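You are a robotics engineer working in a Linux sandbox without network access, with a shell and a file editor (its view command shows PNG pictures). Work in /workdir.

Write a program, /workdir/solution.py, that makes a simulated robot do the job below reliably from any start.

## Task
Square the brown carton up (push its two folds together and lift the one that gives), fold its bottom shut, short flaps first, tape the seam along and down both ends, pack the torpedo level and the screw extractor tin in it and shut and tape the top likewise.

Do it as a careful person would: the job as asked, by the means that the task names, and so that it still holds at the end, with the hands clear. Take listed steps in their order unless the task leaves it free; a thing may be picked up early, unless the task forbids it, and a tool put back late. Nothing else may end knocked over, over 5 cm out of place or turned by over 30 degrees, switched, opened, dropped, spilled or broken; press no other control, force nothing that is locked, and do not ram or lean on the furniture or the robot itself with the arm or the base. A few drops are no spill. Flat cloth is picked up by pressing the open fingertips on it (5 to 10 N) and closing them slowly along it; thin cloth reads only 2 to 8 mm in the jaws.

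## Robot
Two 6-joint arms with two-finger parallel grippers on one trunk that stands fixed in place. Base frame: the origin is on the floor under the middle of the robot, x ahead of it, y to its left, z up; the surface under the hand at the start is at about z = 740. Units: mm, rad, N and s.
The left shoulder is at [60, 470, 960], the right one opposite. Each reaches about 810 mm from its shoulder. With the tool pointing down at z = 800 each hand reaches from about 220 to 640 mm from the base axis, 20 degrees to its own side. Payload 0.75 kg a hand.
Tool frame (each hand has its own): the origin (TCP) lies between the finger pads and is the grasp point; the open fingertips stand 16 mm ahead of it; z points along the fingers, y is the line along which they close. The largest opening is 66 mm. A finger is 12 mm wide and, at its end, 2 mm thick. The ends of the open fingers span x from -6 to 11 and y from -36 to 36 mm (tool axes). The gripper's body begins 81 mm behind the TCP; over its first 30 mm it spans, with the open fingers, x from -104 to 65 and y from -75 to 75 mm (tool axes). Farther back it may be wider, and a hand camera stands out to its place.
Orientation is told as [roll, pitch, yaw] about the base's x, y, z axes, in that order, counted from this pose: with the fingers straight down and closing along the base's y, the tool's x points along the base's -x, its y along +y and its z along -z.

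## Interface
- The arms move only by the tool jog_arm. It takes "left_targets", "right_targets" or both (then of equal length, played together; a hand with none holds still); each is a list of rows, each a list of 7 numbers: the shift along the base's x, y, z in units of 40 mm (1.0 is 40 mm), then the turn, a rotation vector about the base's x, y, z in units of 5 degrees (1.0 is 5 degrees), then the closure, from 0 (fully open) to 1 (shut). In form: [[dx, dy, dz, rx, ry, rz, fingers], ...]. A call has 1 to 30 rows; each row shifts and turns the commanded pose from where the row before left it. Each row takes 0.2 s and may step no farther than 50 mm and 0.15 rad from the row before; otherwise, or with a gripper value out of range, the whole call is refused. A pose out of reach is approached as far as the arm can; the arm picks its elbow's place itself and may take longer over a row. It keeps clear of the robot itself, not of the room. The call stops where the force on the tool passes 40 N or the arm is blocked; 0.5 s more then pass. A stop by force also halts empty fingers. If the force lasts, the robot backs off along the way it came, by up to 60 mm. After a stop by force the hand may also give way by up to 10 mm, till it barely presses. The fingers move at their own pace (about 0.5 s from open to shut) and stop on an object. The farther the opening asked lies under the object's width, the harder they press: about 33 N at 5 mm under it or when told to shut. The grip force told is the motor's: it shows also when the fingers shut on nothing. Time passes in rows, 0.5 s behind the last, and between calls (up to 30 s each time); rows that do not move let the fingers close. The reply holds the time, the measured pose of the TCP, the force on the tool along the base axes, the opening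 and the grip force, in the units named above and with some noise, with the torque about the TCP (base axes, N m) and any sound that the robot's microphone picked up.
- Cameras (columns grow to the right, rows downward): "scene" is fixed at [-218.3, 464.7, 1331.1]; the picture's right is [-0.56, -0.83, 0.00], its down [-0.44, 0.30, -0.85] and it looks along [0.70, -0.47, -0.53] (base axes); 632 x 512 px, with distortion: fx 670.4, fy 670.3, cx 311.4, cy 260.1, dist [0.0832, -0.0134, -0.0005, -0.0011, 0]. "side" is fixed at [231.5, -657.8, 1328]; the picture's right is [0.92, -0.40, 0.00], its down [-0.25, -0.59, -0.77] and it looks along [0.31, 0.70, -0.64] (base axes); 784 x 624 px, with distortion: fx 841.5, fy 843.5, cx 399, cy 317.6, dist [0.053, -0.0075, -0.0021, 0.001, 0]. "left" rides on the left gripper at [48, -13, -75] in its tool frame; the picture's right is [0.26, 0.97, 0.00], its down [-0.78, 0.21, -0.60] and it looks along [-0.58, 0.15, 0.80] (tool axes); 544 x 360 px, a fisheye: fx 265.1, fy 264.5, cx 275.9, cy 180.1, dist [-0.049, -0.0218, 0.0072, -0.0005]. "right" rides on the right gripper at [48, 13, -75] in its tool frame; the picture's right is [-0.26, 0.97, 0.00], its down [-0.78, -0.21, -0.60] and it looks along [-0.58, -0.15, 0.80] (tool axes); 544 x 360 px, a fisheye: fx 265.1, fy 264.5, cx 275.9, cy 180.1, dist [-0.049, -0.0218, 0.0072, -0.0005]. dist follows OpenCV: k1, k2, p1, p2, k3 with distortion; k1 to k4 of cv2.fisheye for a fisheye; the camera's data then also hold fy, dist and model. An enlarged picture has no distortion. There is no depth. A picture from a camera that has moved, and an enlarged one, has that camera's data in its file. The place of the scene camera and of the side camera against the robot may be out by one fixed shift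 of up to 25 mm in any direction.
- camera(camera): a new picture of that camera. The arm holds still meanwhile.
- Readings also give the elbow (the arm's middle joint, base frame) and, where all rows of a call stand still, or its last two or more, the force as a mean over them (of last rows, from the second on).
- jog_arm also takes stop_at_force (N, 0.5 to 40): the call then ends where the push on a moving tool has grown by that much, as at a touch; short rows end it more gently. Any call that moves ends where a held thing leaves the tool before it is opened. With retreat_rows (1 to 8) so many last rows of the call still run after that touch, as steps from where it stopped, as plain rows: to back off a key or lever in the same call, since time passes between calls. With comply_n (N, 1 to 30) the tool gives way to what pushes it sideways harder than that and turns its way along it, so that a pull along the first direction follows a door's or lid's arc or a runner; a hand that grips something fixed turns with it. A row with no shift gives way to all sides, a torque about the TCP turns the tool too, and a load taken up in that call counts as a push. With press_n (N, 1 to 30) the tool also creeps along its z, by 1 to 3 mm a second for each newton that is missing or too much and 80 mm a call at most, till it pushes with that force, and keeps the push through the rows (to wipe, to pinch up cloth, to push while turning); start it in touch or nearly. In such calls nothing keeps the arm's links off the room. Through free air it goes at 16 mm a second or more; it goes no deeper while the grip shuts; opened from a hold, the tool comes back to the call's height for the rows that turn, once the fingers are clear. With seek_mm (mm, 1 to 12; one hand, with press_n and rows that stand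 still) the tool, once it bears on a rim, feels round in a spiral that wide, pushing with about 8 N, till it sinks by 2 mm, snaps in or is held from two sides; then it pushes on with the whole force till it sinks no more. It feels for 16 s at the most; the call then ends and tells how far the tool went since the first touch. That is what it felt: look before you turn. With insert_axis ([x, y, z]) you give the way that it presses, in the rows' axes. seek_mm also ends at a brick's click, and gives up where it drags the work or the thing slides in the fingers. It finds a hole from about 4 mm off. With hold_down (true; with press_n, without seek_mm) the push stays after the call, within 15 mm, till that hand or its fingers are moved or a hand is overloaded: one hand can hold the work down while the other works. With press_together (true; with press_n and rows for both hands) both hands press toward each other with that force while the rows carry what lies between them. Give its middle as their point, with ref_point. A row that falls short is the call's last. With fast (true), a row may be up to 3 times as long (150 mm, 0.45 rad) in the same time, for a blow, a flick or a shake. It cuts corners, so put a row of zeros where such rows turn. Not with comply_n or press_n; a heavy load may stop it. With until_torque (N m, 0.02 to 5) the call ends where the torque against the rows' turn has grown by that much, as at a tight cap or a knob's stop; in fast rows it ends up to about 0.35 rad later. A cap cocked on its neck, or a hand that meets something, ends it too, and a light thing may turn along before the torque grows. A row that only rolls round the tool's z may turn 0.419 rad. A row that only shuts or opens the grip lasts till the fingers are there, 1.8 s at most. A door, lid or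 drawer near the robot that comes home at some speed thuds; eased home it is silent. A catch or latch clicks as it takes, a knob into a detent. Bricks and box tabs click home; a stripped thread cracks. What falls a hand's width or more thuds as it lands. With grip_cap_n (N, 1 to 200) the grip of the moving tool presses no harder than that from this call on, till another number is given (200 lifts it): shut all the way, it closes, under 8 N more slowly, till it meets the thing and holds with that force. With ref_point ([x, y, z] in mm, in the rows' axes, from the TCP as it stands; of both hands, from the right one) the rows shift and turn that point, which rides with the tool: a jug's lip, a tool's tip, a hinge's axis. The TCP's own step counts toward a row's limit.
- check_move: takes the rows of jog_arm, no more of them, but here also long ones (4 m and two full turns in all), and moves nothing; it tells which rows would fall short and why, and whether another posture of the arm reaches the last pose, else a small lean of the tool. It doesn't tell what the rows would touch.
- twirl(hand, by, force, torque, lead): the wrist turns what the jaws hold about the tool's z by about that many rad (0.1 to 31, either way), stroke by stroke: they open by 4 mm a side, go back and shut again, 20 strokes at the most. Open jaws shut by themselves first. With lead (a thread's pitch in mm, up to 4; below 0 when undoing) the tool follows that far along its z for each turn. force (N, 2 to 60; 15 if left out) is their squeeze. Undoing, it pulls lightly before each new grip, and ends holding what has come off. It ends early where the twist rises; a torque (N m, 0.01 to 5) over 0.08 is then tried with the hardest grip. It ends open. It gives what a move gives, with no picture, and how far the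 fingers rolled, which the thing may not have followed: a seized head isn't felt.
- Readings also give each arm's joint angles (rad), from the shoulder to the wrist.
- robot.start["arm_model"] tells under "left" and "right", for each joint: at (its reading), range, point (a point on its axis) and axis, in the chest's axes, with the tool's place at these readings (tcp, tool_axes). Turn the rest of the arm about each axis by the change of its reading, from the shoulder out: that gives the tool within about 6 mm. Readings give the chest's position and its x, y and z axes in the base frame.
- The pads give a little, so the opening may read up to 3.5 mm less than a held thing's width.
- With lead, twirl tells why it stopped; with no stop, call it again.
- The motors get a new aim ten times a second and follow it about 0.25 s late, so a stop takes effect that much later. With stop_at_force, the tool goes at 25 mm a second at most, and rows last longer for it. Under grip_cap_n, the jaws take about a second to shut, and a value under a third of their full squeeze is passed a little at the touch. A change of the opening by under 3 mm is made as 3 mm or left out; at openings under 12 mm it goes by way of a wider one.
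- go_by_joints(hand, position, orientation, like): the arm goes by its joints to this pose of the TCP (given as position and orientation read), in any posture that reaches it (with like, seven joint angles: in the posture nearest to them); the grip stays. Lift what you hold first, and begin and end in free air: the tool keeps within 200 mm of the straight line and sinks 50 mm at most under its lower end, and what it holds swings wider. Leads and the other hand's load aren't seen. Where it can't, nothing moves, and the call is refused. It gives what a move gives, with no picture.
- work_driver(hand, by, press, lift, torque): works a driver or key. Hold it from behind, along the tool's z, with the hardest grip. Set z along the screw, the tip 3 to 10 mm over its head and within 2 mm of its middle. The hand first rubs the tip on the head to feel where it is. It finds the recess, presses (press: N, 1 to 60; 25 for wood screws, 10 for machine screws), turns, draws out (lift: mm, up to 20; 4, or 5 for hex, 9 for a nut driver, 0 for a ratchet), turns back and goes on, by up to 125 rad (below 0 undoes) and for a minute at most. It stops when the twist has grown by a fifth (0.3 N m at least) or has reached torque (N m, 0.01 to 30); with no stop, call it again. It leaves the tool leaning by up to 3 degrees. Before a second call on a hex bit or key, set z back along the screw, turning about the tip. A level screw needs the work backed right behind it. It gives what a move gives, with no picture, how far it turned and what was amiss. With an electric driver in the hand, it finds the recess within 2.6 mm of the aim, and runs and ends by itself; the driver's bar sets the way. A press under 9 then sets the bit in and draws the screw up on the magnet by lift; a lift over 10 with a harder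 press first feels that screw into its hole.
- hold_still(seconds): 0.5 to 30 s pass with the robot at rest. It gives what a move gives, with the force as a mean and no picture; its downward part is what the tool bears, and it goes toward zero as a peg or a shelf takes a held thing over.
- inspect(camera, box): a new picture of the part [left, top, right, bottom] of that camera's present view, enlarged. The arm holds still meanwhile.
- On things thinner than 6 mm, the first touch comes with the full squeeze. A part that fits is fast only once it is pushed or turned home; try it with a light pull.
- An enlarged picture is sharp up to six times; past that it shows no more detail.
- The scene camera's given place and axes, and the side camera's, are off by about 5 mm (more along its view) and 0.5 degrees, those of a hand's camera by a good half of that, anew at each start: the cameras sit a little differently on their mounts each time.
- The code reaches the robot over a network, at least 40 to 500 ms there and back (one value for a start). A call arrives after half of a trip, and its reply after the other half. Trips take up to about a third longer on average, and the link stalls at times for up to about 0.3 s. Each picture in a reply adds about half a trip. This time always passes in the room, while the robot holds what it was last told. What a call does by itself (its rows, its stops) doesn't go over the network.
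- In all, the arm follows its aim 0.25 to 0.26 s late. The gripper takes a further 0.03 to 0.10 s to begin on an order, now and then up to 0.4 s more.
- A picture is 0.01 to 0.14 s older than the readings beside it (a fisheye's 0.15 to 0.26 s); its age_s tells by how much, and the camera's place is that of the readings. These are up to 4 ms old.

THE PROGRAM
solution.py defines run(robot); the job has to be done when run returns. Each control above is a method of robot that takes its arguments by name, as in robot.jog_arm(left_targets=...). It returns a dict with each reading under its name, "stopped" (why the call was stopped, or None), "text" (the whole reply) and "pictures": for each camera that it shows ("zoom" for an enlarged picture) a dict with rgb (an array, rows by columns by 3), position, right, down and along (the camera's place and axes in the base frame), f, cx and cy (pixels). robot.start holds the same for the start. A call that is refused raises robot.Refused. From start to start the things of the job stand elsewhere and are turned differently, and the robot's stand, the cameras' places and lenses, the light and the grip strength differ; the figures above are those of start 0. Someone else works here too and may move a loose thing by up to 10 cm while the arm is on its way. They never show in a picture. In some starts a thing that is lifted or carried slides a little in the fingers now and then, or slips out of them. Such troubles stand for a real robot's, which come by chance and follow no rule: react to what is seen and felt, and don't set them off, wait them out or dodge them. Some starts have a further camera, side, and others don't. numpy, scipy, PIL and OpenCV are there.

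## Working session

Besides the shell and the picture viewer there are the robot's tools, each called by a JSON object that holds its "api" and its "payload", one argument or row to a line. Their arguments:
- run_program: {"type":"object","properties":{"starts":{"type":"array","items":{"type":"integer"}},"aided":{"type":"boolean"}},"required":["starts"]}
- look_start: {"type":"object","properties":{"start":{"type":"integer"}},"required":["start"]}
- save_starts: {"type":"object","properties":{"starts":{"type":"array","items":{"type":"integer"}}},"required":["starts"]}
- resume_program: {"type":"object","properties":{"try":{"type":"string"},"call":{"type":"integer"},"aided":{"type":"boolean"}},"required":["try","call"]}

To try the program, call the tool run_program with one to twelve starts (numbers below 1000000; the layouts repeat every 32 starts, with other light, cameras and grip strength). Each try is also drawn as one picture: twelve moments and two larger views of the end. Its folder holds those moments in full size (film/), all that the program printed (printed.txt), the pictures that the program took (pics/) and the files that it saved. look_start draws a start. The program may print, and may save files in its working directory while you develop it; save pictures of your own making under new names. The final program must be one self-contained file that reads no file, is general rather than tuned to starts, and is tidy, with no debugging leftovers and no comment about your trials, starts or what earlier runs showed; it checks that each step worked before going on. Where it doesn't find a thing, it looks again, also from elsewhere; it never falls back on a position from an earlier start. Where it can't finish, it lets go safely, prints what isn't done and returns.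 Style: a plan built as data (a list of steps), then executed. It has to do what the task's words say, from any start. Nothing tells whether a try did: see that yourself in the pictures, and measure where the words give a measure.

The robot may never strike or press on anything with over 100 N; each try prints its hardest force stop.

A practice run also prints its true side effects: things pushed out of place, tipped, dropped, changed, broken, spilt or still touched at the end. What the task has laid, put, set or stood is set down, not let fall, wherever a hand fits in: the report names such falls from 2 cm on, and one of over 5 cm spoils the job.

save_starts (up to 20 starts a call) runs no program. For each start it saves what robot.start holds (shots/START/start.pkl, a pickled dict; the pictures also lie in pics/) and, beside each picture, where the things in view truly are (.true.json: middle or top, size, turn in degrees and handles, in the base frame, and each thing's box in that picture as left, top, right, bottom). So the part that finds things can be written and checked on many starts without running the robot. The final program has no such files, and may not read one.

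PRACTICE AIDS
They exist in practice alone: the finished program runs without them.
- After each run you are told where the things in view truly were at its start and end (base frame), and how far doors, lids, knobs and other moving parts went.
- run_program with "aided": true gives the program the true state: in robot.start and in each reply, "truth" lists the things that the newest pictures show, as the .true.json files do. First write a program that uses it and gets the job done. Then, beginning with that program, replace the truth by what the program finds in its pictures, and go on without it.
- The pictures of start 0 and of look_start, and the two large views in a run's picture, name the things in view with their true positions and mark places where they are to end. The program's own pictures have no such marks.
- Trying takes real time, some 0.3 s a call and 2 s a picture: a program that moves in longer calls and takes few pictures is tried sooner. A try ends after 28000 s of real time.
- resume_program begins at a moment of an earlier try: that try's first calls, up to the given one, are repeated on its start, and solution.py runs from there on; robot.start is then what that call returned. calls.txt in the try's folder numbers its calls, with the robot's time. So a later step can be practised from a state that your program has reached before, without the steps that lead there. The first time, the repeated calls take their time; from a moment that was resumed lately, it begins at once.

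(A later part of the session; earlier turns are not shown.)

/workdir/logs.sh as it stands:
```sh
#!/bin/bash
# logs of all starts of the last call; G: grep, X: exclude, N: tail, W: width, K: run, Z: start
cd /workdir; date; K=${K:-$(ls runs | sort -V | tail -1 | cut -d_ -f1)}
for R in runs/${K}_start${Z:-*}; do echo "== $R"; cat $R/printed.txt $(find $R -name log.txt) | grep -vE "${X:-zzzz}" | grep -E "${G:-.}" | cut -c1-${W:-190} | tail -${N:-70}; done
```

{"api": "run_program", "payload": {
  "starts": [0,7,26,27,3,5,12,17,21,30],
  "aided": true
}}

```text
start 0: the program ran to its end; ended at 851 s after 388 calls; force stops 0; side effects: none; picture: runs/084_start0/film.png
truly, at the start (base frame, mm): brown carton middle [398.0, 5.0, 742.0], turned -86.0 degrees; torpedo level middle [363.0, 255.0, 759.0], turned -127.0 degrees; brown carton inside top [354.0, 2.0, 828.0], turned -86.0 degrees; screw extractor tin middle [561.0, 339.0, 755.0], turned -69.0 degrees; brown carton front bottom flap middle [305.0, -2.0, 742.0], turned to 0.0 degrees (shut 90.0, open 0.0); brown carton left bottom flap middle [306.0, 33.0, 749.0], turned to 0.0 degrees (shut 90.0, open 0.0); brown carton left wall middle [396.0, 40.0, 749.0], turned to 2.0 degrees (shut 90.0, open 0.0); brown carton back bottom flap middle [318.0, -172.0, 752.0], turned to 0.0 degrees (shut 90.0, open 0.0); brown carton back wall middle [412.0, -164.0, 752.0], turned to 178.0 degrees (shut 90.0, open 0.0); brown carton right bottom flap middle [325.0, -206.0, 745.0], turned to -0.0 degrees (shut 90.0, open 0.0); brown carton right wall middle [415.0, -200.0, 745.0], turned to 2.0 degrees (shut 90.0, open 0.0); brown carton front top flap middle [492.0, 12.0, 742.0], turned to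 0.0 degrees (shut 90.0, open 0.0); brown carton left top flap middle [485.0, 47.0, 749.0], turned to 0.0 degrees (shut 90.0, open 0.0); brown carton back top flap middle [505.0, -157.0, 752.0], turned to 0.0 degrees (shut 90.0, open 0.0); brown carton right top flap middle [504.0, -192.0, 745.0], turned to -0.0 degrees (shut 90.0, open 0.0); leaflet middle [723.0, -59.0, 873.0], turned -80.0 degrees
truly, at the end (base frame, mm): brown carton middle [456.0, -35.0, 792.0], turned -26.0 degrees; torpedo level middle [417.0, -81.0, 766.0], turned 154.0 degrees; brown carton inside top [418.0, -113.0, 748.0], turned -26.0 degrees; screw extractor tin middle [388.0, -135.0, 762.0], turned -24.0 degrees; brown carton back top flap middle [397.0, -151.0, 843.0], turned to 90.1 degrees (shut 90.0, open 0.0); brown carton back wall middle [378.0, -190.0, 792.0], turned to 89.2 degrees (shut 90.0, open 0.0); brown carton right top flap middle [488.0, -146.0, 839.0], turned to 90.1 degrees (shut 90.0, open 0.0); brown carton left top flap middle [346.0, -79.0, 839.0], turned to 90.0 degrees (shut 90.0, open 0.0); brown carton front top flap middle [437.0, -74.0, 843.0], turned to 90.3 degrees (shut 90.0, open 0.0); brown carton right wall middle [527.0, -166.0, 792.0], turned to 90.8 degrees (shut 90.0, open 0.0); red tape gun middle [539.0, -440.0, 769.0], turned -1.0 degrees; brown carton back bottom flap middle [397.0, -151.0, 742.0], turned to 90.0 degrees (shut 90.0, open 0.0); brown carton right bottom flap middle [488.0, -146.0, 745.0], turned to 89.8 degrees (shut 90.0, open 0.0); brown carton left wall middle [307.0, -60.0, 792.0], turned to 90.8 degrees (shut 90.0, open 0.0); brown carton left bottom flap middle [346.0, -79.0, 745.0], turned to 89.8 degrees (shut 90.0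, open 0.0); brown carton front bottom flap middle [437.0, -74.0, 742.0], turned to 90.0 degrees (shut 90.0, open 0.0)
truly, parts that move: brown carton front bottom flap turns from 90 (shut) to 0 (open) degrees: 0 at the start, 0 to 90.3 on the way, 90 at the end; brown carton left bottom flap turns from 90 (shut) to 0 (open) degrees: 0 at the start, 0 to 126 on the way, 89.8 at the end; brown carton left wall turns from 90 (shut) to 0 (open) degrees: 2 at the start, 2 to 135 on the way, 90.8 at the end; brown carton back bottom flap turns from 90 (shut) to 0 (open) degrees: 0 at the start, 0 to 90.3 on the way, 90 at the end; brown carton back wall turns from 90 (shut) to 0 (open) degrees: 178 at the start, 45 to 178 on the way, 89.2 at the end; brown carton right bottom flap turns from 90 (shut) to 0 (open) degrees: -0 at the start, -0 to 162.4 on the way, 89.8 at the end; brown carton right wall turns from 90 (shut) to 0 (open) degrees: 2 at the start, 2 to 135 on the way, 90.8 at the end; brown carton front top flap turns from 90 (shut) to 0 (open) degrees: 0 at the start, -1.2 to 90.3 on the way, 90.3 at the end

start 7: the program ran to its end; ended at 770 s after 385 calls; force stops 0; side effects: none; picture: runs/084_start7/film.png
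truly, at the start (base frame, mm): brown carton middle [333.0, -73.0, 742.0], turned -73.0 degrees; torpedo level middle [469.0, 127.0, 759.0], turned -14.0 degrees; brown carton inside top [291.0, -86.0, 828.0], turned -73.0 degrees; screw extractor tin middle [541.0, 257.0, 755.0], turned 87.0 degrees; brown carton left bottom flap middle [237.0, -65.0, 749.0], turned to 0.0 degrees (shut 90.0, open 0.0); brown carton front bottom flap middle [244.0, -100.0, 742.0], turned to 0.0 degrees (shut 90.0, open 0.0); brown carton left wall middle [323.0, -39.0, 749.0], turned to 2.0 degrees (shut 90.0, open 0.0); brown carton back bottom flap middle [293.0, -263.0, 752.0], turned to 0.0 degrees (shut 90.0, open 0.0); brown carton back wall middle [383.0, -235.0, 752.0], turned to 178.0 degrees (shut 90.0, open 0.0); brown carton left top flap middle [409.0, -13.0, 749.0], turned to 0.0 degrees (shut 90.0, open 0.0); brown carton front top flap middle [423.0, -45.0, 742.0], turned to 0.0 degrees (shut 90.0, open 0.0); brown carton right bottom flap middle [307.0, -295.0, 745.0], turned to -0.0 degrees (shut 90.0, open 0.0); brown carton right wall middle [393.0, -269.0, 745.0], turned to 2.0 degrees (shut 90.0, open 0.0); brown carton back top flap middle [473.0, -208.0, 752.0], turned to 0.0 degrees (shut 90.0, open 0.0); brown carton right top flap middle [479.0, -243.0, 745.0], turned to -0.0 degrees (shut 90.0, open 0.0)
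truly, at the end (base frame, mm): brown carton middle [460.0, -32.0, 792.0], turned -25.0 degrees; brown carton back top flap middle [402.0, -149.0, 843.0], turned to 90.1 degrees (shut 90.0, open 0.0); brown carton back wall middle [384.0, -188.0, 792.0], turned to 89.5 degrees (shut 90.0, open 0.0); brown carton right top flap middle [493.0, -144.0, 839.0], turned to 90.0 degrees (shut 90.0, open 0.0); brown carton left top flap middle [351.0, -77.0, 839.0], turned to 90.0 degrees (shut 90.0, open 0.0); brown carton front top flap middle [442.0, -71.0, 843.0], turned to 90.3 degrees (shut 90.0, open 0.0); brown carton right wall middle [532.0, -163.0, 792.0], turned to 90.5 degrees (shut 90.0, open 0.0); brown carton back bottom flap middle [402.0, -149.0, 742.0], turned to 90.0 degrees (shut 90.0, open 0.0); brown carton left wall middle [312.0, -58.0, 792.0], turned to 90.5 degrees (shut 90.0, open 0.0); brown carton front bottom flap middle [442.0, -71.0, 742.0], turned to 90.0 degrees (shut 90.0, open 0.0)
truly, parts that move: brown carton left bottom flap turns from 90 (shut) to 0 (open) degrees: 0 at the start, 0 to 133.9 on the way, 89.8 at the end; brown carton front bottom flap turns from 90 (shut) to 0 (open) degrees: 0 at the start, -1.5 to 90.5 on the way, 90 at the end; brown carton left wall turns from 90 (shut) to 0 (open) degrees: 2 at the start, 2 to 135 on the way, 90.5 at the end; brown carton back bottom flap turns from 90 (shut) to 0 (open) degrees: 0 at the start, -2.1 to 90.4 on the way, 90 at the end; brown carton back wall turns from 90 (shut) to 0 (open) degrees: 178 at the start, 45 to 178 on the way, 89.5 at the end; brown carton left top flap turns from 90 (shut) to 0 (open) degrees: 0 at the start, 0 to 128.4 on the way, 90 at the end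; brown carton front top flap turns from 90 (shut) to 0 (open) degrees: 0 at the start, -1.3 to 90.3 on the way, 90.3 at the end; brown carton right bottom flap turns from 90 (shut) to 0 (open) degrees: -0 at the start, -0 to 160.6 on the way, 89.8 at the end

start 26: the program ran to its end; ended at 819 s after 403 calls; force stops 0; side effects: none; picture: runs/084_start26/film.png
truly, at the start (base frame, mm): brown carton middle [406.0, -239.0, 742.0], turned -95.0 degrees; torpedo level middle [286.0, -8.0, 759.0], turned 136.0 degrees; brown carton inside top [361.0, -235.0, 828.0], turned -95.0 degrees; screw extractor tin middle [533.0, 32.0, 755.0], turned 82.0 degrees; brown carton back wall middle [391.0, -408.0, 752.0], turned to 178.0 degrees (shut 90.0, open 0.0); brown carton back bottom flap middle [298.0, -400.0, 752.0], turned to 0.0 degrees (shut 90.0, open 0.0); brown carton right wall middle [388.0, -444.0, 745.0], turned to 2.0 degrees (shut 90.0, open 0.0); brown carton right bottom flap middle [299.0, -436.0, 745.0], turned to -0.0 degrees (shut 90.0, open 0.0); brown carton back top flap middle [485.0, -416.0, 752.0], turned to 0.0 degrees (shut 90.0, open 0.0); brown carton front bottom flap middle [312.0, -231.0, 742.0], turned to 0.0 degrees (shut 90.0, open 0.0); brown carton right top flap middle [478.0, -451.0, 745.0], turned to -0.0 degrees (shut 90.0, open 0.0); brown carton left wall middle [409.0, -204.0, 749.0], turned to 2.0 degrees (shut 90.0, open 0.0); brown carton left bottom flap middle [319.0, -197.0, 749.0], turned to 0.0 degrees (shut 90.0, open 0.0); brown carton front top flap middle [499.0, -247.0, 742.0], turned to 0.0 degrees (shut 90.0, open 0.0); brown carton left top flap middle [498.0, -212.0, 749.0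], turned to 0.0 degrees (shut 90.0, open 0.0); red tape gun middle [309.0, -631.0, 769.0], turned 3.0 degrees
truly, at the end (base frame, mm): brown carton middle [451.0, -32.0, 792.0], turned -26.0 degrees; torpedo level middle [413.0, -80.0, 766.0], turned 153.0 degrees; brown carton inside top [413.0, -109.0, 748.0], turned -26.0 degrees; screw extractor tin middle [380.0, -132.0, 761.0], turned -25.0 degrees; brown carton back top flap middle [394.0, -149.0, 843.0], turned to 90.1 degrees (shut 90.0, open 0.0); brown carton back wall middle [374.0, -188.0, 792.0], turned to 90.1 degrees (shut 90.0, open 0.0); brown carton right top flap middle [483.0, -144.0, 839.0], turned to 90.1 degrees (shut 90.0, open 0.0); brown carton left top flap middle [342.0, -75.0, 839.0], turned to 90.0 degrees (shut 90.0, open 0.0); brown carton front top flap middle [432.0, -70.0, 843.0], turned to 90.3 degrees (shut 90.0, open 0.0); brown carton right wall middle [522.0, -164.0, 792.0], turned to 89.9 degrees (shut 90.0, open 0.0); brown carton back bottom flap middle [394.0, -149.0, 742.0], turned to 90.0 degrees (shut 90.0, open 0.0); brown carton right bottom flap middle [483.0, -144.0, 745.0], turned to 89.8 degrees (shut 90.0, open 0.0); brown carton left wall middle [304.0, -56.0, 792.0], turned to 89.9 degrees (shut 90.0, open 0.0); leaflet middle [702.0, -308.0, 873.0], turned -86.0 degrees; brown carton left bottom flap middle [342.0, -75.0, 745.0], turned to 89.7 degrees (shut 90.0, open 0.0); brown carton front bottom flap middle [432.0, -70.0, 742.0], turned to 90.0 degrees (shut 90.0, open 0.0)
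truly, parts that move: brown carton back wall turns from 90 (shut) to 0 (open) degrees: 178 at the start, 45 to 178 on the way, 90.1 at the end; brown carton back bottom flap turns from 90 (shut) to 0 (open) degrees: 0 at the start, 0 to 90.4 on the way, 90 at the end; brown carton right wall turns from 90 (shut) to 0 (open) degrees: 2 at the start, 2 to 135 on the way, 89.9 at the end; brown carton right bottom flap turns from 90 (shut) to 0 (open) degrees: -0 at the start, -0 to 162.9 on the way, 89.8 at the end; brown carton back top flap turns from 90 (shut) to 0 (open) degrees: 0 at the start, -2.7 to 90.3 on the way, 90.1 at the end; brown carton front bottom flap turns from 90 (shut) to 0 (open) degrees: 0 at the start, 0 to 90.5 on the way, 90 at the end; brown carton right top flap turns from 90 (shut) to 0 (open) degrees: -0 at the start, -0 to 162.7 on the way, 90.1 at the end; brown carton left wall turns from 90 (shut) to 0 (open) degrees: 2 at the start, 2 to 135 on the way, 89.9 at the end

start 27: the program ran to its end; ended at 1015 s after 523 calls; force stops 0; side effects: none; picture: runs/084_start27/film.png
truly, at the start (base frame, mm): brown carton middle [420.0, -65.0, 742.0], turned -90.0 degrees; torpedo level middle [617.0, 55.0, 759.0], turned 100.0 degrees; brown carton inside top [375.0, -65.0, 828.0], turned -90.0 degrees; screw extractor tin middle [599.0, 206.0, 755.0], turned 18.0 degrees; brown carton left bottom flap middle [330.0, -30.0, 749.0], turned to 0.0 degrees (shut 90.0, open 0.0); brown carton front bottom flap middle [326.0, -65.0, 742.0], turned to 0.0 degrees (shut 90.0, open 0.0); brown carton left wall middle [420.0, -30.0, 749.0], turned to 2.0 degrees (shut 90.0, open 0.0); brown carton back bottom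 flap middle [326.0, -235.0, 752.0], turned to 0.0 degrees (shut 90.0, open 0.0); brown carton right bottom flap middle [330.0, -270.0, 745.0], turned to -0.0 degrees (shut 90.0, open 0.0); brown carton back wall middle [420.0, -235.0, 752.0], turned to 178.0 degrees (shut 90.0, open 0.0); brown carton left top flap middle [510.0, -30.0, 749.0], turned to 0.0 degrees (shut 90.0, open 0.0); brown carton right wall middle [420.0, -270.0, 745.0], turned to 2.0 degrees (shut 90.0, open 0.0); brown carton front top flap middle [514.0, -65.0, 742.0], turned to 0.0 degrees (shut 90.0, open 0.0); brown carton back top flap middle [514.0, -235.0, 752.0], turned to 0.0 degrees (shut 90.0, open 0.0); brown carton right top flap middle [510.0, -270.0, 745.0], turned to -0.0 degrees (shut 90.0, open 0.0)
truly, at the end (base frame, mm): brown carton middle [440.0, -34.0, 792.0], turned -28.0 degrees; brown carton back top flap middle [377.0, -149.0, 843.0], turned to 90.1 degrees (shut 90.0, open 0.0); brown carton right top flap middle [468.0, -147.0, 839.0], turned to 90.0 degrees (shut 90.0, open 0.0); brown carton back wall middle [356.0, -187.0, 792.0], turned to 89.5 degrees (shut 90.0, open 0.0); brown carton right wall middle [506.0, -168.0, 792.0], turned to 90.5 degrees (shut 90.0, open 0.0); brown carton front top flap middle [419.0, -72.0, 843.0], turned to 90.3 degrees (shut 90.0, open 0.0); brown carton left top flap middle [328.0, -74.0, 839.0], turned to 90.0 degrees (shut 90.0, open 0.0); red tape gun middle [466.0, -514.0, 769.0], turned 4.0 degrees; brown carton back bottom flap middle [377.0, -149.0, 742.0], turned to 90.0 degrees (shut 90.0, open 0.0); brown carton left wall middle [291.0, -53.0, 792.0], turned to 90.5 degrees (shut 90.0, open 0.0); brown carton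 front bottom flap middle [419.0, -72.0, 742.0], turned to 90.0 degrees (shut 90.0, open 0.0)
truly, parts that move: brown carton left bottom flap turns from 90 (shut) to 0 (open) degrees: 0 at the start, 0 to 127.5 on the way, 89.8 at the end; brown carton front bottom flap turns from 90 (shut) to 0 (open) degrees: 0 at the start, 0 to 90.5 on the way, 90 at the end; brown carton left wall turns from 90 (shut) to 0 (open) degrees: 2 at the start, 2 to 135 on the way, 90.5 at the end; brown carton back bottom flap turns from 90 (shut) to 0 (open) degrees: 0 at the start, 0 to 90.4 on the way, 90 at the end; brown carton right bottom flap turns from 90 (shut) to 0 (open) degrees: -0 at the start, -0 to 160 on the way, 89.8 at the end; brown carton back wall turns from 90 (shut) to 0 (open) degrees: 178 at the start, 45 to 178 on the way, 89.5 at the end; brown carton left top flap turns from 90 (shut) to 0 (open) degrees: 0 at the start, 0 to 128.4 on the way, 90 at the end; brown carton right wall turns from 90 (shut) to 0 (open) degrees: 2 at the start, 2 to 135 on the way, 90.5 at the end

start 3: the program ran to its end; ended at 837 s after 404 calls; force stops 0; side effects: none; picture: runs/084_start3/film.png
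truly, at the start (base frame, mm): brown carton middle [418.0, -4.0, 742.0], turned -92.0 degrees; torpedo level middle [353.0, 262.0, 759.0], turned 47.0 degrees; brown carton inside top [374.0, -2.0, 828.0], turned -92.0 degrees; screw extractor tin middle [515.0, 284.0, 755.0], turned -47.0 degrees; brown carton back bottom flap middle [318.0, -170.0, 752.0], turned to 0.0 degrees (shut 90.0, open 0.0); brown carton front bottom flap middle [324.0, 0.0, 742.0], turned to 0.0 degrees (shut 90.0, open 0.0); brown carton back wall middle [412.0, -173.0, 752.0], turned to 178.0 degrees (shut 90.0, open 0.0); brown carton left bottom flap middle [330.0, 35.0, 749.0], turned to 0.0 degrees (shut 90.0, open 0.0); brown carton left wall middle [419.0, 31.0, 749.0], turned to 2.0 degrees (shut 90.0, open 0.0); brown carton back top flap middle [505.0, -177.0, 752.0], turned to 0.0 degrees (shut 90.0, open 0.0); brown carton front top flap middle [512.0, -7.0, 742.0], turned to 0.0 degrees (shut 90.0, open 0.0); brown carton left top flap middle [509.0, 28.0, 749.0], turned to 0.0 degrees (shut 90.0, open 0.0); leaflet middle [726.0, -15.0, 873.0], turned -84.0 degrees
truly, at the end (base frame, mm): brown carton middle [453.0, -38.0, 792.0], turned -26.0 degrees; torpedo level middle [409.0, -83.0, 766.0], turned -26.0 degrees; brown carton inside top [414.0, -116.0, 748.0], turned -26.0 degrees; screw extractor tin middle [380.0, -138.0, 761.0], turned -27.0 degrees; brown carton back top flap middle [392.0, -153.0, 843.0], turned to 90.1 degrees (shut 90.0, open 0.0); brown carton back wall middle [372.0, -192.0, 792.0], turned to 88.8 degrees (shut 90.0, open 0.0); brown carton right top flap middle [484.0, -149.0, 839.0], turned to 90.0 degrees (shut 90.0, open 0.0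); red tape gun middle [469.0, -425.0, 769.0], turned -17.0 degrees; brown carton left top flap middle [342.0, -81.0, 839.0], turned to 90.0 degrees (shut 90.0, open 0.0); brown carton front top flap middle [434.0, -76.0, 843.0], turned to 90.3 degrees (shut 90.0, open 0.0); brown carton right wall middle [522.0, -169.0, 792.0], turned to 91.2 degrees (shut 90.0, open 0.0); brown carton back bottom flap middle [392.0, -153.0, 742.0], turned to 90.0 degrees (shut 90.0, open 0.0); brown carton left wall middle [303.0, -61.0, 792.0], turned to 91.2 degrees (shut 90.0, open 0.0); brown carton left bottom flap middle [342.0, -81.0, 745.0], turned to 89.8 degrees (shut 90.0, open 0.0); brown carton front bottom flap middle [434.0, -76.0, 742.0], turned to 90.0 degrees (shut 90.0, open 0.0)
truly, parts that move: brown carton back bottom flap turns from 90 (shut) to 0 (open) degrees: 0 at the start, 0 to 90.3 on the way, 90 at the end; brown carton front bottom flap turns from 90 (shut) to 0 (open) degrees: 0 at the start, 0 to 90.3 on the way, 90 at the end; brown carton back wall turns from 90 (shut) to 0 (open) degrees: 178 at the start, 45 to 178 on the way, 88.8 at the end; brown carton left bottom flap turns from 90 (shut) to 0 (open) degrees: 0 at the start, 0 to 133.9 on the way, 89.8 at the end; brown carton left wall turns from 90 (shut) to 0 (open) degrees: 2 at the start, 2 to 135 on the way, 91.2 at the end; brown carton back top flap turns from 90 (shut) to 0 (open) degrees: 0 at the start, -1.4 to 90.3 on the way, 90.1 at the end; brown carton front top flap turns from 90 (shut) to 0 (open) degrees: 0 at the start, -1.3 to 90.3 on the way, 90.3 at the end; brown carton left top flap turns from 90 (shut) to 0 (open) degrees: 0 at the start, 0 to 128.4 on the way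, 90 at the end

start 5: the program ran to its end; ended at 836 s after 396 calls; force stops 0; side effects: none; picture: runs/084_start5/film.png
truly, at the start (base frame, mm): brown carton middle [365.0, -68.0, 742.0], turned -104.0 degrees; torpedo level middle [439.0, 254.0, 759.0], turned 108.0 degrees; brown carton inside top [322.0, -57.0, 828.0], turned -104.0 degrees; screw extractor tin middle [275.0, 212.0, 755.0], turned 144.0 degrees; brown carton back wall middle [324.0, -233.0, 752.0], turned to 178.0 degrees (shut 90.0, open 0.0); brown carton back bottom flap middle [233.0, -210.0, 752.0], turned to 0.0 degrees (shut 90.0, open 0.0); brown carton left wall middle [374.0, -34.0, 749.0], turned to 2.0 degrees (shut 90.0, open 0.0); brown carton front bottom flap middle [274.0, -45.0, 742.0], turned to 0.0 degrees (shut 90.0, open 0.0); brown carton left bottom flap middle [287.0, -12.0, 749.0], turned to 0.0 degrees (shut 90.0, open 0.0); brown carton back top flap middle [415.0, -256.0, 752.0], turned to 0.0 degrees (shut 90.0, open 0.0); brown carton front top flap middle [457.0, -91.0, 742.0], turned to 0.0 degrees (shut 90.0, open 0.0); brown carton left top flap middle [461.0, -56.0, 749.0], turned to 0.0 degrees (shut 90.0, open 0.0); leaflet middle [682.0, -158.0, 873.0], turned -98.0 degrees
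truly, at the end (base frame, mm): brown carton middle [447.0, -42.0, 792.0], turned -29.0 degrees; torpedo level middle [397.0, -81.0, 766.0], turned 150.0 degrees; brown carton inside top [405.0, -118.0, 748.0], turned -29.0 degrees; screw extractor tin middle [373.0, -140.0, 762.0], turned 152.0 degrees; brown carton back top flap middle [383.0, -156.0, 843.0], turned to 90.1 degrees (shut 90.0, open 0.0); brown carton back wall middle [362.0, -194.0, 792.0], turned to 89.8 degrees (shut 90.0, open 0.0); brown carton right top flap middle [473.0, -156.0, 839.0], turned to 90.0 degrees (shut 90.0, open 0.0); brown carton right wall middle [511.0, -177.0, 792.0], turned to 90.2 degrees (shut 90.0, open 0.0); brown carton front top flap middle [426.0, -80.0, 843.0], turned to 90.3 degrees (shut 90.0, open 0.0); brown carton left top flap middle [336.0, -80.0, 839.0], turned to 90.0 degrees (shut 90.0, open 0.0); brown carton back bottom flap middle [383.0, -156.0, 742.0], turned to 90.0 degrees (shut 90.0, open 0.0); red tape gun middle [544.0, -463.0, 769.0], turned 2.0 degrees; brown carton left wall middle [298.0, -59.0, 792.0], turned to 90.2 degrees (shut 90.0, open 0.0); brown carton left bottom flap middle [336.0, -80.0, 745.0], turned to 89.8 degrees (shut 90.0, open 0.0); brown carton front bottom flap middle [426.0, -80.0, 742.0], turned to 90.0 degrees (shut 90.0, open 0.0); leaflet middle [687.0, -159.0, 873.0], turned -97.0 degrees
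truly, parts that move: brown carton back wall turns from 90 (shut) to 0 (open) degrees: 178 at the start, 45 to 178 on the way, 89.8 at the end; brown carton back bottom flap turns from 90 (shut) to 0 (open) degrees: 0 at the start, 0 to 90.4 on the way, 90 at the end; brown carton left wall turns from 90 (shut) to 0 (open) degrees: 2 at the start, 2 to 135 on the way, 90.2 at the end; brown carton front bottom flap turns from 90 (shut) to 0 (open) degrees: 0 at the start, 0 to 90.4 on the way, 90 at the end; brown carton left bottom flap turns from 90 (shut) to 0 (open) degrees: 0 at the start, 0 to 133.4 on the way, 89.8 at the end; brown carton back top flap turns from 90 (shut) to 0 (open) degrees: 0 at the start, -1.1 to 90.3 on the way, 90.1 at the end; brown carton front top flap turns from 90 (shut) to 0 (open) degrees: 0 at the start, -1 to 90.3 on the way, 90.3 at the end; brown carton left top flap turns from 90 (shut) to 0 (open) degrees: 0 at the start, 0 to 128.4 on the way, 90 at the end

start 12: the program ran to its end; ended at 764 s after 397 calls; force stops 0; side effects: none; picture: runs/084_start12/film.png
truly, at the start (base frame, mm): brown carton middle [429.0, -99.0, 742.0], turned -97.0 degrees; torpedo level middle [390.0, 160.0, 759.0], turned -95.0 degrees; brown carton inside top [385.0, -93.0, 828.0], turned -97.0 degrees; screw extractor tin middle [630.0, 112.0, 755.0], turned 15.0 degrees; brown carton left bottom flap middle [344.0, -52.0, 749.0], turned to 0.0 degrees (shut 90.0, open 0.0); brown carton front bottom flap middle [336.0, -86.0, 742.0], turned to 0.0 degrees (shut 90.0, open 0.0); brown carton back bottom flap middle [314.0, -255.0, 752.0], turned to 0.0 degrees (shut 90.0, open 0.0); brown carton left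 wall middle [433.0, -64.0, 749.0], turned to 2.0 degrees (shut 90.0, open 0.0); brown carton back wall middle [407.0, -267.0, 752.0], turned to 178.0 degrees (shut 90.0, open 0.0); brown carton left top flap middle [523.0, -75.0, 749.0], turned to 0.0 degrees (shut 90.0, open 0.0); brown carton front top flap middle [522.0, -111.0, 742.0], turned to 0.0 degrees (shut 90.0, open 0.0); brown carton back top flap middle [500.0, -279.0, 752.0], turned to 0.0 degrees (shut 90.0, open 0.0)
truly, at the end (base frame, mm): brown carton middle [447.0, -37.0, 792.0], turned -26.0 degrees; torpedo level middle [411.0, -85.0, 766.0], turned 154.0 degrees; brown carton inside top [409.0, -115.0, 748.0], turned -26.0 degrees; screw extractor tin middle [377.0, -136.0, 762.0], turned -27.0 degrees; brown carton back top flap middle [387.0, -153.0, 843.0], turned to 90.1 degrees (shut 90.0, open 0.0); brown carton back wall middle [368.0, -192.0, 792.0], turned to 89.4 degrees (shut 90.0, open 0.0); brown carton left top flap middle [337.0, -80.0, 839.0], turned to 90.0 degrees (shut 90.0, open 0.0); brown carton front top flap middle [428.0, -76.0, 843.0], turned to 90.3 degrees (shut 90.0, open 0.0); brown carton back bottom flap middle [387.0, -153.0, 742.0], turned to 90.0 degrees (shut 90.0, open 0.0); brown carton left wall middle [299.0, -60.0, 792.0], turned to 90.6 degrees (shut 90.0, open 0.0); red tape gun middle [520.0, -555.0, 769.0], turned 15.0 degrees; brown carton left bottom flap middle [337.0, -80.0, 745.0], turned to 89.8 degrees (shut 90.0, open 0.0); brown carton front bottom flap middle [428.0, -76.0, 742.0], turned to 90.0 degrees (shut 90.0, open 0.0)
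truly, parts that move: brown carton left bottom flap turns from 90 (shut) to 0 (open) degrees: 0 at the start, 0 to 133.3 on the way, 89.8 at the end; brown carton front bottom flap turns from 90 (shut) to 0 (open) degrees: 0 at the start, 0 to 90.4 on the way, 90 at the end; brown carton back bottom flap turns from 90 (shut) to 0 (open) degrees: 0 at the start, 0 to 90.4 on the way, 90 at the end; brown carton left wall turns from 90 (shut) to 0 (open) degrees: 2 at the start, 2 to 135 on the way, 90.6 at the end; brown carton back wall turns from 90 (shut) to 0 (open) degrees: 178 at the start, 45 to 178 on the way, 89.4 at the end; brown carton left top flap turns from 90 (shut) to 0 (open) degrees: 0 at the start, 0 to 125.4 on the way, 90 at the end; brown carton front top flap turns from 90 (shut) to 0 (open) degrees: 0 at the start, -1.2 to 90.3 on the way, 90.3 at the end; brown carton back top flap turns from 90 (shut) to 0 (open) degrees: 0 at the start, -1.3 to 90.3 on the way, 90.1 at the end

start 17: the program ran to its end; ended at 279 s after 151 calls; force stops 3, the hardest at 40 N; side effects: none; picture: runs/084_start17/film.png
truly, at the start (base frame, mm): brown carton middle [424.0, -177.0, 742.0], turned -106.0 degrees; torpedo level middle [433.0, 144.0, 759.0], turned -107.0 degrees; brown carton inside top [381.0, -165.0, 828.0], turned -106.0 degrees; screw extractor tin middle [291.0, 66.0, 755.0], turned 74.0 degrees; brown carton back wall middle [378.0, -340.0, 752.0], turned to 178.0 degrees (shut 90.0, open 0.0); brown carton back top flap middle [468.0, -366.0, 752.0], turned to 0.0 degrees (shut 90.0, open 0.0); brown carton right wall middle [368.0, -374.0, 745.0], turned to 2.0 degrees (shut 90.0, open 0.0); brown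 carton right top flap middle [455.0, -399.0, 745.0], turned to -0.0 degrees (shut 90.0, open 0.0); brown carton back bottom flap middle [288.0, -315.0, 752.0], turned to 0.0 degrees (shut 90.0, open 0.0); brown carton left bottom flap middle [347.0, -119.0, 749.0], turned to 0.0 degrees (shut 90.0, open 0.0); brown carton right bottom flap middle [282.0, -350.0, 745.0], turned to -0.0 degrees (shut 90.0, open 0.0); brown carton front top flap middle [514.0, -202.0, 742.0], turned to 0.0 degrees (shut 90.0, open 0.0); brown carton left wall middle [434.0, -143.0, 749.0], turned to 2.0 degrees (shut 90.0, open 0.0); brown carton left top flap middle [520.0, -168.0, 749.0], turned to 0.0 degrees (shut 90.0, open 0.0); brown carton front bottom flap middle [334.0, -151.0, 742.0], turned to 0.0 degrees (shut 90.0, open 0.0); red tape gun middle [409.0, -575.0, 769.0], turned 2.0 degrees
truly, at the end (base frame, mm): brown carton middle [410.0, -132.0, 742.0], turned -90.0 degrees; torpedo level middle [538.0, 404.0, 759.0], turned 1.0 degrees; screw extractor tin middle [531.0, 334.0, 755.0], turned 0.0 degrees; brown carton back wall middle [410.0, -151.0, 914.0], turned to 96.4 degrees (shut 90.0, open 0.0); brown carton back bottom flap middle [316.0, -150.0, 914.0], turned to 0.0 degrees (shut 90.0, open 0.0); brown carton right wall middle [409.0, -264.0, 828.0], turned to 83.6 degrees (shut 90.0, open 0.0); brown carton right bottom flap middle [319.0, -263.0, 828.0], turned to -0.0 degrees (shut 90.0, open 0.0); brown carton back top flap middle [504.0, -152.0, 914.0], turned to 0.0 degrees (shut 90.0, open 0.0); brown carton right top flap middle [499.0, -264.0, 828.0], turned to 0.0 degrees (shut 90.0, open 0.0); brown carton front bottom flap middle [316.0, -132.0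, 742.0], turned to 0.2 degrees (shut 90.0, open 0.0); brown carton left wall middle [411.0, -20.0, 828.0], turned to 83.6 degrees (shut 90.0, open 0.0); brown carton left bottom flap middle [321.0, -19.0, 828.0], turned to 0.0 degrees (shut 90.0, open 0.0); brown carton front top flap middle [504.0, -133.0, 743.0], turned to 1.1 degrees (shut 90.0, open 0.0); red tape gun middle [510.0, -566.0, 769.0], turned 12.0 degrees; brown carton left top flap middle [501.0, -21.0, 828.0], turned to 0.0 degrees (shut 90.0, open 0.0); leaflet middle [752.0, -205.0, 873.0], turned -95.0 degrees
truly, parts that move: brown carton back wall turns from 90 (shut) to 0 (open) degrees: 178 at the start, 45 to 178 on the way, 96.4 at the end; brown carton back top flap turns from 90 (shut) to 0 (open) degrees: 0 at the start, 0 to 0 on the way, 0 at the end; brown carton right wall turns from 90 (shut) to 0 (open) degrees: 2 at the start, 2 to 135 on the way, 83.6 at the end; brown carton right top flap turns from 90 (shut) to 0 (open) degrees: -0 at the start, -0 to -0 on the way, 0 at the end; brown carton back bottom flap turns from 90 (shut) to 0 (open) degrees: 0 at the start, 0 to 0 on the way, 0 at the end; brown carton left bottom flap turns from 90 (shut) to 0 (open) degrees: 0 at the start, 0 to 0 on the way, 0 at the end; brown carton right bottom flap turns from 90 (shut) to 0 (open) degrees: -0 at the start, -0 to -0 on the way, -0 at the end; brown carton front top flap turns from 90 (shut) to 0 (open) degrees: 0 at the start, 0 to 1.4 on the way, 1.1 at the end

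start 21: the program ran to its end; ended at 1001 s after 498 calls; force stops 0; side effects: none; picture: runs/084_start21/film.png
truly, at the start (base frame, mm): brown carton middle [475.0, -163.0, 742.0], turned -71.0 degrees; torpedo level middle [442.0, 96.0, 759.0], turned -139.0 degrees; brown carton inside top [433.0, -177.0, 828.0], turned -71.0 degrees; screw extractor tin middle [603.0, 137.0, 755.0], turned -19.0 degrees; brown carton front bottom flap middle [387.0, -193.0, 742.0], turned to 0.0 degrees (shut 90.0, open 0.0); brown carton left bottom flap middle [379.0, -159.0, 749.0], turned to 0.0 degrees (shut 90.0, open 0.0); brown carton left wall middle [464.0, -129.0, 749.0], turned to 2.0 degrees (shut 90.0, open 0.0); brown carton back bottom flap middle [442.0, -354.0, 752.0], turned to 0.0 degrees (shut 90.0, open 0.0); brown carton back wall middle [531.0, -323.0, 752.0], turned to 178.0 degrees (shut 90.0, open 0.0); brown carton left top flap middle [549.0, -100.0, 749.0], turned to 0.0 degrees (shut 90.0, open 0.0); brown carton front top flap middle [564.0, -132.0, 742.0], turned to 0.0 degrees (shut 90.0, open 0.0); brown carton back top flap middle [619.0, -293.0, 752.0], turned to 0.0 degrees (shut 90.0, open 0.0); leaflet middle [811.0, -227.0, 873.0], turned -86.0 degrees
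truly, at the end (base frame, mm): brown carton middle [457.0, -37.0, 792.0], turned -24.0 degrees; torpedo level middle [418.0, -85.0, 766.0], turned 156.0 degrees; screw extractor tin middle [390.0, -140.0, 762.0], turned -24.0 degrees; brown carton back top flap middle [399.0, -155.0, 843.0], turned to 90.1 degrees (shut 90.0, open 0.0); brown carton back wall middle [382.0, -194.0, 792.0], turned to 88.5 degrees (shut 90.0, open 0.0); brown carton left top flap middle [347.0, -85.0, 839.0], turned to 90.0 degrees (shut 90.0, open 0.0); brown carton front top flap middle [439.0, -77.0, 843.0], turned to 90.3 degrees (shut 90.0, open 0.0); brown carton back bottom flap middle [399.0, -155.0, 742.0], turned to 90.0 degrees (shut 90.0, open 0.0); brown carton left wall middle [308.0, -66.0, 792.0], turned to 91.5 degrees (shut 90.0, open 0.0); brown carton left bottom flap middle [347.0, -85.0, 745.0], turned to 89.8 degrees (shut 90.0, open 0.0); brown carton front bottom flap middle [439.0, -77.0, 742.0], turned to 90.0 degrees (shut 90.0, open 0.0); red tape gun middle [630.0, -528.0, 769.0], turned -3.0 degrees
truly, parts that move: brown carton front bottom flap turns from 90 (shut) to 0 (open) degrees: 0 at the start, 0 to 90.3 on the way, 90 at the end; brown carton left bottom flap turns from 90 (shut) to 0 (open) degrees: 0 at the start, 0 to 132.6 on the way, 89.8 at the end; brown carton left wall turns from 90 (shut) to 0 (open) degrees: 2 at the start, 2 to 135 on the way, 91.5 at the end; brown carton back bottom flap turns from 90 (shut) to 0 (open) degrees: 0 at the start, 0 to 90.3 on the way, 90 at the end; brown carton back wall turns from 90 (shut) to 0 (open) degrees: 178 at the start, 45 to 178 on the way, 88.5 at the end; brown carton left top flap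 turns from 90 (shut) to 0 (open) degrees: 0 at the start, 0 to 122.4 on the way, 90 at the end; brown carton front top flap turns from 90 (shut) to 0 (open) degrees: 0 at the start, -1.4 to 90.3 on the way, 90.3 at the end; brown carton back top flap turns from 90 (shut) to 0 (open) degrees: 0 at the start, -0.4 to 90.3 on the way, 90.1 at the end

start 30: the program ran to its end; ended at 816 s after 425 calls; force stops 2, the hardest at 40 N; side effects: none; picture: runs/084_start30/film.png
truly, at the start (base frame, mm): brown carton middle [388.0, -113.0, 742.0], turned -89.0 degrees; torpedo level middle [322.0, 72.0, 759.0], turned 10.0 degrees; brown carton inside top [344.0, -113.0, 828.0], turned -89.0 degrees; screw extractor tin middle [541.0, 154.0, 755.0], turned -58.0 degrees; brown carton back wall middle [390.0, -283.0, 752.0], turned to 178.0 degrees (shut 90.0, open 0.0); brown carton back bottom flap middle [297.0, -284.0, 752.0], turned to 0.0 degrees (shut 90.0, open 0.0); brown carton right wall middle [391.0, -318.0, 745.0], turned to 2.0 degrees (shut 90.0, open 0.0); brown carton right bottom flap middle [301.0, -319.0, 745.0], turned to -0.0 degrees (shut 90.0, open 0.0); brown carton front bottom flap middle [295.0, -114.0, 742.0], turned to 0.0 degrees (shut 90.0, open 0.0); brown carton back top flap middle [484.0, -281.0, 752.0], turned to 0.0 degrees (shut 90.0, open 0.0); brown carton left wall middle [388.0, -78.0, 749.0], turned to 2.0 degrees (shut 90.0, open 0.0); brown carton left bottom flap middle [298.0, -79.0, 749.0], turned to 0.0 degrees (shut 90.0, open 0.0); brown carton right top flap middle [481.0, -317.0, 745.0], turned to -0.0 degrees (shut 90.0, open 0.0); brown carton front top flap middle [482.0, -112.0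, 742.0], turned to 0.0 degrees (shut 90.0, open 0.0); brown carton left top flap middle [478.0, -77.0, 749.0], turned to 0.0 degrees (shut 90.0, open 0.0); red tape gun middle [483.0, -511.0, 769.0], turned -14.0 degrees
truly, at the end (base frame, mm): brown carton middle [441.0, -26.0, 792.0], turned -26.0 degrees; brown carton back top flap middle [382.0, -142.0, 843.0], turned to 90.1 degrees (shut 90.0, open 0.0); brown carton back wall middle [364.0, -181.0, 792.0], turned to 89.1 degrees (shut 90.0, open 0.0); brown carton right top flap middle [474.0, -137.0, 839.0], turned to 90.0 degrees (shut 90.0, open 0.0); brown carton left top flap middle [331.0, -70.0, 839.0], turned to 90.0 degrees (shut 90.0, open 0.0); brown carton right wall middle [512.0, -156.0, 792.0], turned to 90.9 degrees (shut 90.0, open 0.0); brown carton front top flap middle [423.0, -64.0, 843.0], turned to 90.3 degrees (shut 90.0, open 0.0); brown carton back bottom flap middle [382.0, -142.0, 742.0], turned to 90.0 degrees (shut 90.0, open 0.0); red tape gun middle [480.0, -511.0, 769.0], turned -14.0 degrees; brown carton right bottom flap middle [474.0, -137.0, 745.0], turned to 89.8 degrees (shut 90.0, open 0.0); brown carton left wall middle [293.0, -51.0, 792.0], turned to 90.9 degrees (shut 90.0, open 0.0); brown carton left bottom flap middle [331.0, -70.0, 745.0], turned to 89.7 degrees (shut 90.0, open 0.0); brown carton front bottom flap middle [423.0, -64.0, 742.0], turned to 90.0 degrees (shut 90.0, open 0.0)
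truly, parts that move: brown carton back wall turns from 90 (shut) to 0 (open) degrees: 178 at the start, 45 to 178 on the way, 89.1 at the end; brown carton back bottom flap turns from 90 (shut) to 0 (open) degrees: 0 at the start, -1.5 to 90.3 on the way, 90 at the end; brown carton right wall turns from 90 (shut) to 0 (open) degrees: 2 at the start, 2 to 135 on the way, 90.9 at the end; brown carton right bottom flap turns from 90 (shut) to 0 (open) degrees: -0 at the start, -0 to 160.8 on the way, 89.8 at the end; brown carton front bottom flap turns from 90 (shut) to 0 (open) degrees: 0 at the start, -1.5 to 90.3 on the way, 90 at the end; brown carton back top flap turns from 90 (shut) to 0 (open) degrees: 0 at the start, -1.9 to 90.3 on the way, 90.1 at the end; brown carton left wall turns from 90 (shut) to 0 (open) degrees: 2 at the start, 2 to 135 on the way, 90.9 at the end; brown carton left bottom flap turns from 90 (shut) to 0 (open) degrees: 0 at the start, 0 to 131.9 on the way, 89.7 at the end
```

```bash
cd /workdir && G='TROUBLE|CHECK|END|CRASH|HALT|APART|Not done|Trouble|WARN' N=30 W=200 ./logs.sh
```

```text
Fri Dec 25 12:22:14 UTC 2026
== runs/084_start0
  APART 412.1 -12.4
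m long_flaps:30 #135 | r(487 -222 1045) e(-1 0 -3) F(-22 -6 -7) w66 WARN {'right beyond': 2}
m swivel:5 #193 | l(289 -50 945) e(0 2 8) F(0 -3 6) w66 | r(483 -159 935) e(-3 -1 -2) F(-20 -10 -3) w65 WARN {'right beyond': 2}
END t=850/1032 troubles 0
== runs/084_start12
  APART 412.6 -11.0
m long_flaps:30 #149 | r(486 -221 1043) e(-3 0 -6) F(-24 -5 -7) w66 WARN {'right beyond': 6}
m look_down_ends:3 #199 | l(251 -37 957) e(0 6 -2) F(1 -3 5) w66 | r(518 -175 955) e(-6 -3 -4) F(-20 -12 -4) w66 WARN {'right beyond': 5}
m swivel:5 #206 | l(289 -48 946) e(1 4 9) F(0 -1 6) w66 | r(494 -141 938) e(-2 0 1) F(-20 -10 -4) w66 WARN {'right beyond': 3}
END t=764/1014 troubles 0
== runs/084_start17
  APART 414.2 -11.4
TROUBLE stopped in row 3 (left hand): the force on the tool passed its limit at 40 N (the readings are from after the stop); the
Trouble in the step 'stand the carton bottom up': stopped in row 3 (left hand): the force on the tool passed its limit at 40 N (the readings are from after the stop); the commanded pose is now the mea
TROUBLE stopped in row 3 (left hand): the force on the tool passed its limit at 40 N (the readings are from after the stop); the
Trouble in the step 'stand the carton bottom up': stopped in row 3 (left hand): the force on the tool passed its limit at 40 N (the readings are from after the stop); the commanded pose is now the mea
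TROUBLE stopped in row 5 (right hand): the force on the tool passed its limit at 40 N (the readings are from after the stop); th
Trouble in the step 'stand the carton bottom up': stopped in row 5 (right hand): the force on the tool passed its limit at 40 N (the readings are from after the stop); the commanded pose is now the me
TROUBLE the carton is not to be seen
Trouble in the step 'stand the carton bottom up': the carton is not to be seen
Not done: stand the carton bottom up; fold the bottom's short flaps; turn the carton to tape its bottom; fold the bottom's long flaps; take the tape gun for the bottom; tape the bottom; lay the tape g
END t=279/307 troubles 4
== runs/084_start21
TROUBLE stopped in row 8 (left hand): the held thing left the tool; the commanded pose is now the measured one
Trouble in the step 'put the tin aside': stopped in row 8 (left hand): the held thing left the tool; the commanded pose is now the measured one
TROUBLE the screw extractor tin can't be gripped where it lies
Trouble in the step 'put the tin aside': the screw extractor tin can't be gripped where it lies
m let_go:14 #57 | l(530 212 1005) e(-16 9 -15) F(1 0 -7) w66 WARN {'left beyond': 24}
CHECK FAILED
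Trouble in the step 'slide the flat carton into reach': the check shows that it has not worked
  APART 413.8 -11.8
CHECK FAILED
Trouble in the step 'look the bottom's tape over': the check shows that it has not worked
m let_go:10 #239 | l(252 -37 1051) e(-2 9 -6) F(2 -2 -6) w66 | r(503 -220 1045) e(-2 -1 6) F(-20 -12 -9) w65 WARN {'left beyond': 14, 'right beyond': 3}
m fetch_gun:3/take:10 #257 | r(467 -592 844) e(-7 3 1) F(10 -5 -5) w65 WARN {'right limit': '(10 41 36 39 125 -111)'}
m tape:25 #272 | r(542 -165 1165) e(-25 24 21)(2 0 3) F(-16 -7 -16) w22 WARN {'right beyond': 5}
m look_down_ends:3 #303 | l(265 -41 957) e(0 3 -2) F(1 -4 5) w66 | r(529 -188 956) e(-4 -2 -3) F(-22 -15 -6) w65 WARN {'right beyond': 4}
m look_down_ends:3 #477 | l(276 -51 876) e(0 0 0) F(-9 20 -1) w66 | r(548 -178 873) e(-2 -1 -3) F(-23 -14 -2) w65 WARN {'right beyond': 2}
m let_go:14 #495 | l(267 -48 1025) e(-3 5 5) F(-2 8 -8) w66 WARN {'left beyond': 7}
END t=1001/1174 troubles 4
== runs/084_start26
  APART 410.9 -11.9
m long_flaps:30 #152 | r(487 -221 1041) e(-1 1 -7) F(-22 -6 -8) w66 WARN {'right beyond': 3}
m tape:16 #165 | r(557 -168 1152) e(-4 3 -10) F(-21 -8 -16) w22 WARN {'right beyond': 4}
m look_down_ends:3 #202 | l(250 -44 954) e(-2 5 -5) F(2 -8 5) w66 | r(520 -170 954) e(-12 -6 -5) F(-7 -4 1) w65 WARN {'right beyond': 16}
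m swivel:2/stands_at:1 #206 | l(274 -52 1032) e(-2 0 1)(3 -1 1) F(7 -23 6) w66 | r(521 -134 1050) e(-4 0 19) F(-6 -3 -1) w65 WARN {'right beyond': 7}
m swivel:5 #209 | l(288 -50 943) e(-1 7 6) F(2 -3 4) w66 | r(507 -131 933) e(2 0 -4) F(-15 -10 4) w65 WARN {'right beyond': 11}
END t=819/972 troubles 0
== runs/084_start27
  APART 409.8 -0.6
  APART 408.7 -0.7
  APART 392.4 -10.4
CHECK FAILED
Trouble in the step 'square the carton up': the check shows that it has not worked
  APART 411.1 -11.6
m long_flaps:30 #208 | r(484 -220 1042) e(-6 -1 -7) F(-26 -8 -8) w66 WARN {'right beyond': 6}
m look_down_ends:3 #259 | l(250 -35 959) e(1 3 0) F(2 -5 6) w66 | r(521 -171 955) e(0 -2 -4) F(-24 -16 -7) w65 WARN {'right beyond': 4}
m swivel:5 #266 | l(285 -44 946) e(-1 5 9) F(0 -4 6) w66 | r(490 -137 939) e(-3 1 2) F(-8 -5 -1) w65 WARN {'right beyond': 4}
TROUBLE stopped in row 12 (right hand): the arm was blocked; the commanded pose is now the measured one
Trouble in the step 'tape the top': stopped in row 12 (right hand): the arm was blocked; the commanded pose is now the measured one
END t=1014/1168 troubles 2
== runs/084_start3
TROUBLE stopped in row 7 (left hand): the held thing left the tool; the commanded pose is now the measured one
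Trouble in the step 'put the level aside': stopped in row 7 (left hand): the held thing left the tool; the commanded pose is now the measured one
  APART 409.4 -1.5
  APART 410.0 -10.8
m long_flaps:30 #154 | r(488 -222 1041) e(0 -1 -7) F(-26 -7 -8) w66 WARN {'right beyond': 4}
END t=837/1048 troubles 1
== runs/084_start30
  APART 411.6 -11.0
TROUBLE stopped in row 3 (left hand): the force on the tool passed its limit at 40 N (the readings are from after the stop); the
Trouble in the step 'fold the bottom's long flaps': stopped in row 3 (left hand): the force on the tool passed its limit at 40 N (the readings are from after the stop); the commanded pose is now the m
m tape:16 #176 | r(554 -169 1159) e(-3 -2 -3) F(-19 -9 -14) w22 WARN {'right beyond': 2}
m look_down_ends:3 #213 | l(250 -40 958) e(1 1 -1) F(1 -4 5) w66 | r(519 -166 955) e(-10 -6 -4) F(9 5 6) w66 WARN {'right beyond': 15}
m swivel:2/stands_at:1 #217 | l(270 -50 1025) e(-3 2 -6)(3 -1 0) F(6 -25 6) w66 | r(521 -137 1050) e(-1 -2 19) F(-8 -4 -2) w66 WARN {'right beyond': 2}
m swivel:5 #220 | l(286 -54 945) e(0 5 8) F(0 -4 5) w66 | r(501 -133 932) e(1 2 -5) F(-5 -4 5) w66 WARN {'right beyond': 10}
TROUBLE stopped in row 3 (right hand): the force on the tool passed its limit at 40 N (the readings are from after the stop); th
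Trouble in the step 'turn the carton back': stopped in row 3 (right hand): the force on the tool passed its limit at 40 N (the readings are from after the stop); the commanded pose is now the measured
m let_go:10 #224 | l(280 -65 973) e(0 -2 -7) F(1 0 -7) w66 | r(494 -146 976) e(-2 0 1) F(6 3 0) w66 WARN {'right beyond': 4}
m let_go:14 #226 | r(481 -155 1000) e(-13 -9 -20) F(9 6 -3) w66 WARN {'right beyond': 18}
m swivel:2/stands_at:1 #229 | l(274 -53 1024) e(0 1 -7) F(-5 20 -6) w66 | r(521 -137 1023) e(-2 -2 -8) F(-23 -13 -8) w66 WARN {'right beyond': 5}
END t=816/993 troubles 2
== runs/084_start5
  APART 409.6 -2.5
  APART 409.4 -1.5
  APART 409.5 -11.6
m long_flaps:30 #145 | r(487 -221 1041) e(0 -1 -7) F(-27 -8 -9) w66 WARN {'right beyond': 4}
m tape:25 #165 | r(526 -164 1146) e(-20 24 4)(1 1 3) F(-9 -4 -16) w22 TEXT heard: rip WARN {'right beyond': 3}
m swivel:5 #203 | l(283 -49 943) e(-2 3 6) F(0 -2 5) w66 | r(486 -147 938) e(-2 1 1) F(-24 -13 -5) w65 WARN {'right beyond': 3}
END t=836/1020 troubles 0
== runs/084_start7
  APART 414.0 -12.8
m long_flaps:30 #136 | r(484 -219 1039) e(-4 1 -9) F(-25 -7 -8) w66 WARN {'right beyond': 6}
TROUBLE stopped in row 13 (right hand): the held thing left the tool; the commanded pose is now the measured one
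Trouble in the step 'lay the tape gun down after the bottom': stopped in row 13 (right hand): the held thing left the tool; the commanded pose is now the measured one
m swivel:5 #206 | l(285 -48 946) e(0 4 9) F(1 -3 4) w66 | r(489 -142 939) e(-2 2 1) F(-23 -13 -4) w66 WARN {'right beyond': 2}
m pack:9 #249 | l(386 10 985) e(-3 4 7) F(-15 20 -8) w52 WARN {'left beyond': 2}
TROUBLE stopped in row 11 (right hand): the held thing left the tool; the commanded pose is now the measured one
Trouble in the step 'lay the tape gun down after the top': stopped in row 11 (right hand): the held thing left the tool; the commanded pose is now the measured one
TROUBLE the tape gun can't be gripped where it lies
Trouble in the step 'lay the tape gun down after the top': the tape gun can't be gripped where it lies
TROUBLE the tape gun can't be gripped where it lies
Trouble in the step 'lay the tape gun down after the top': the tape gun can't be gripped where it lies
TROUBLE the tape gun can't be gripped where it lies
Trouble in the step 'lay the tape gun down after the top': the tape gun can't be gripped where it lies
Not done: lay the tape gun down after the top; look the top's tape over; put the tape gun back in its place; bring the hands clear
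END t=770/950 troubles 5
```

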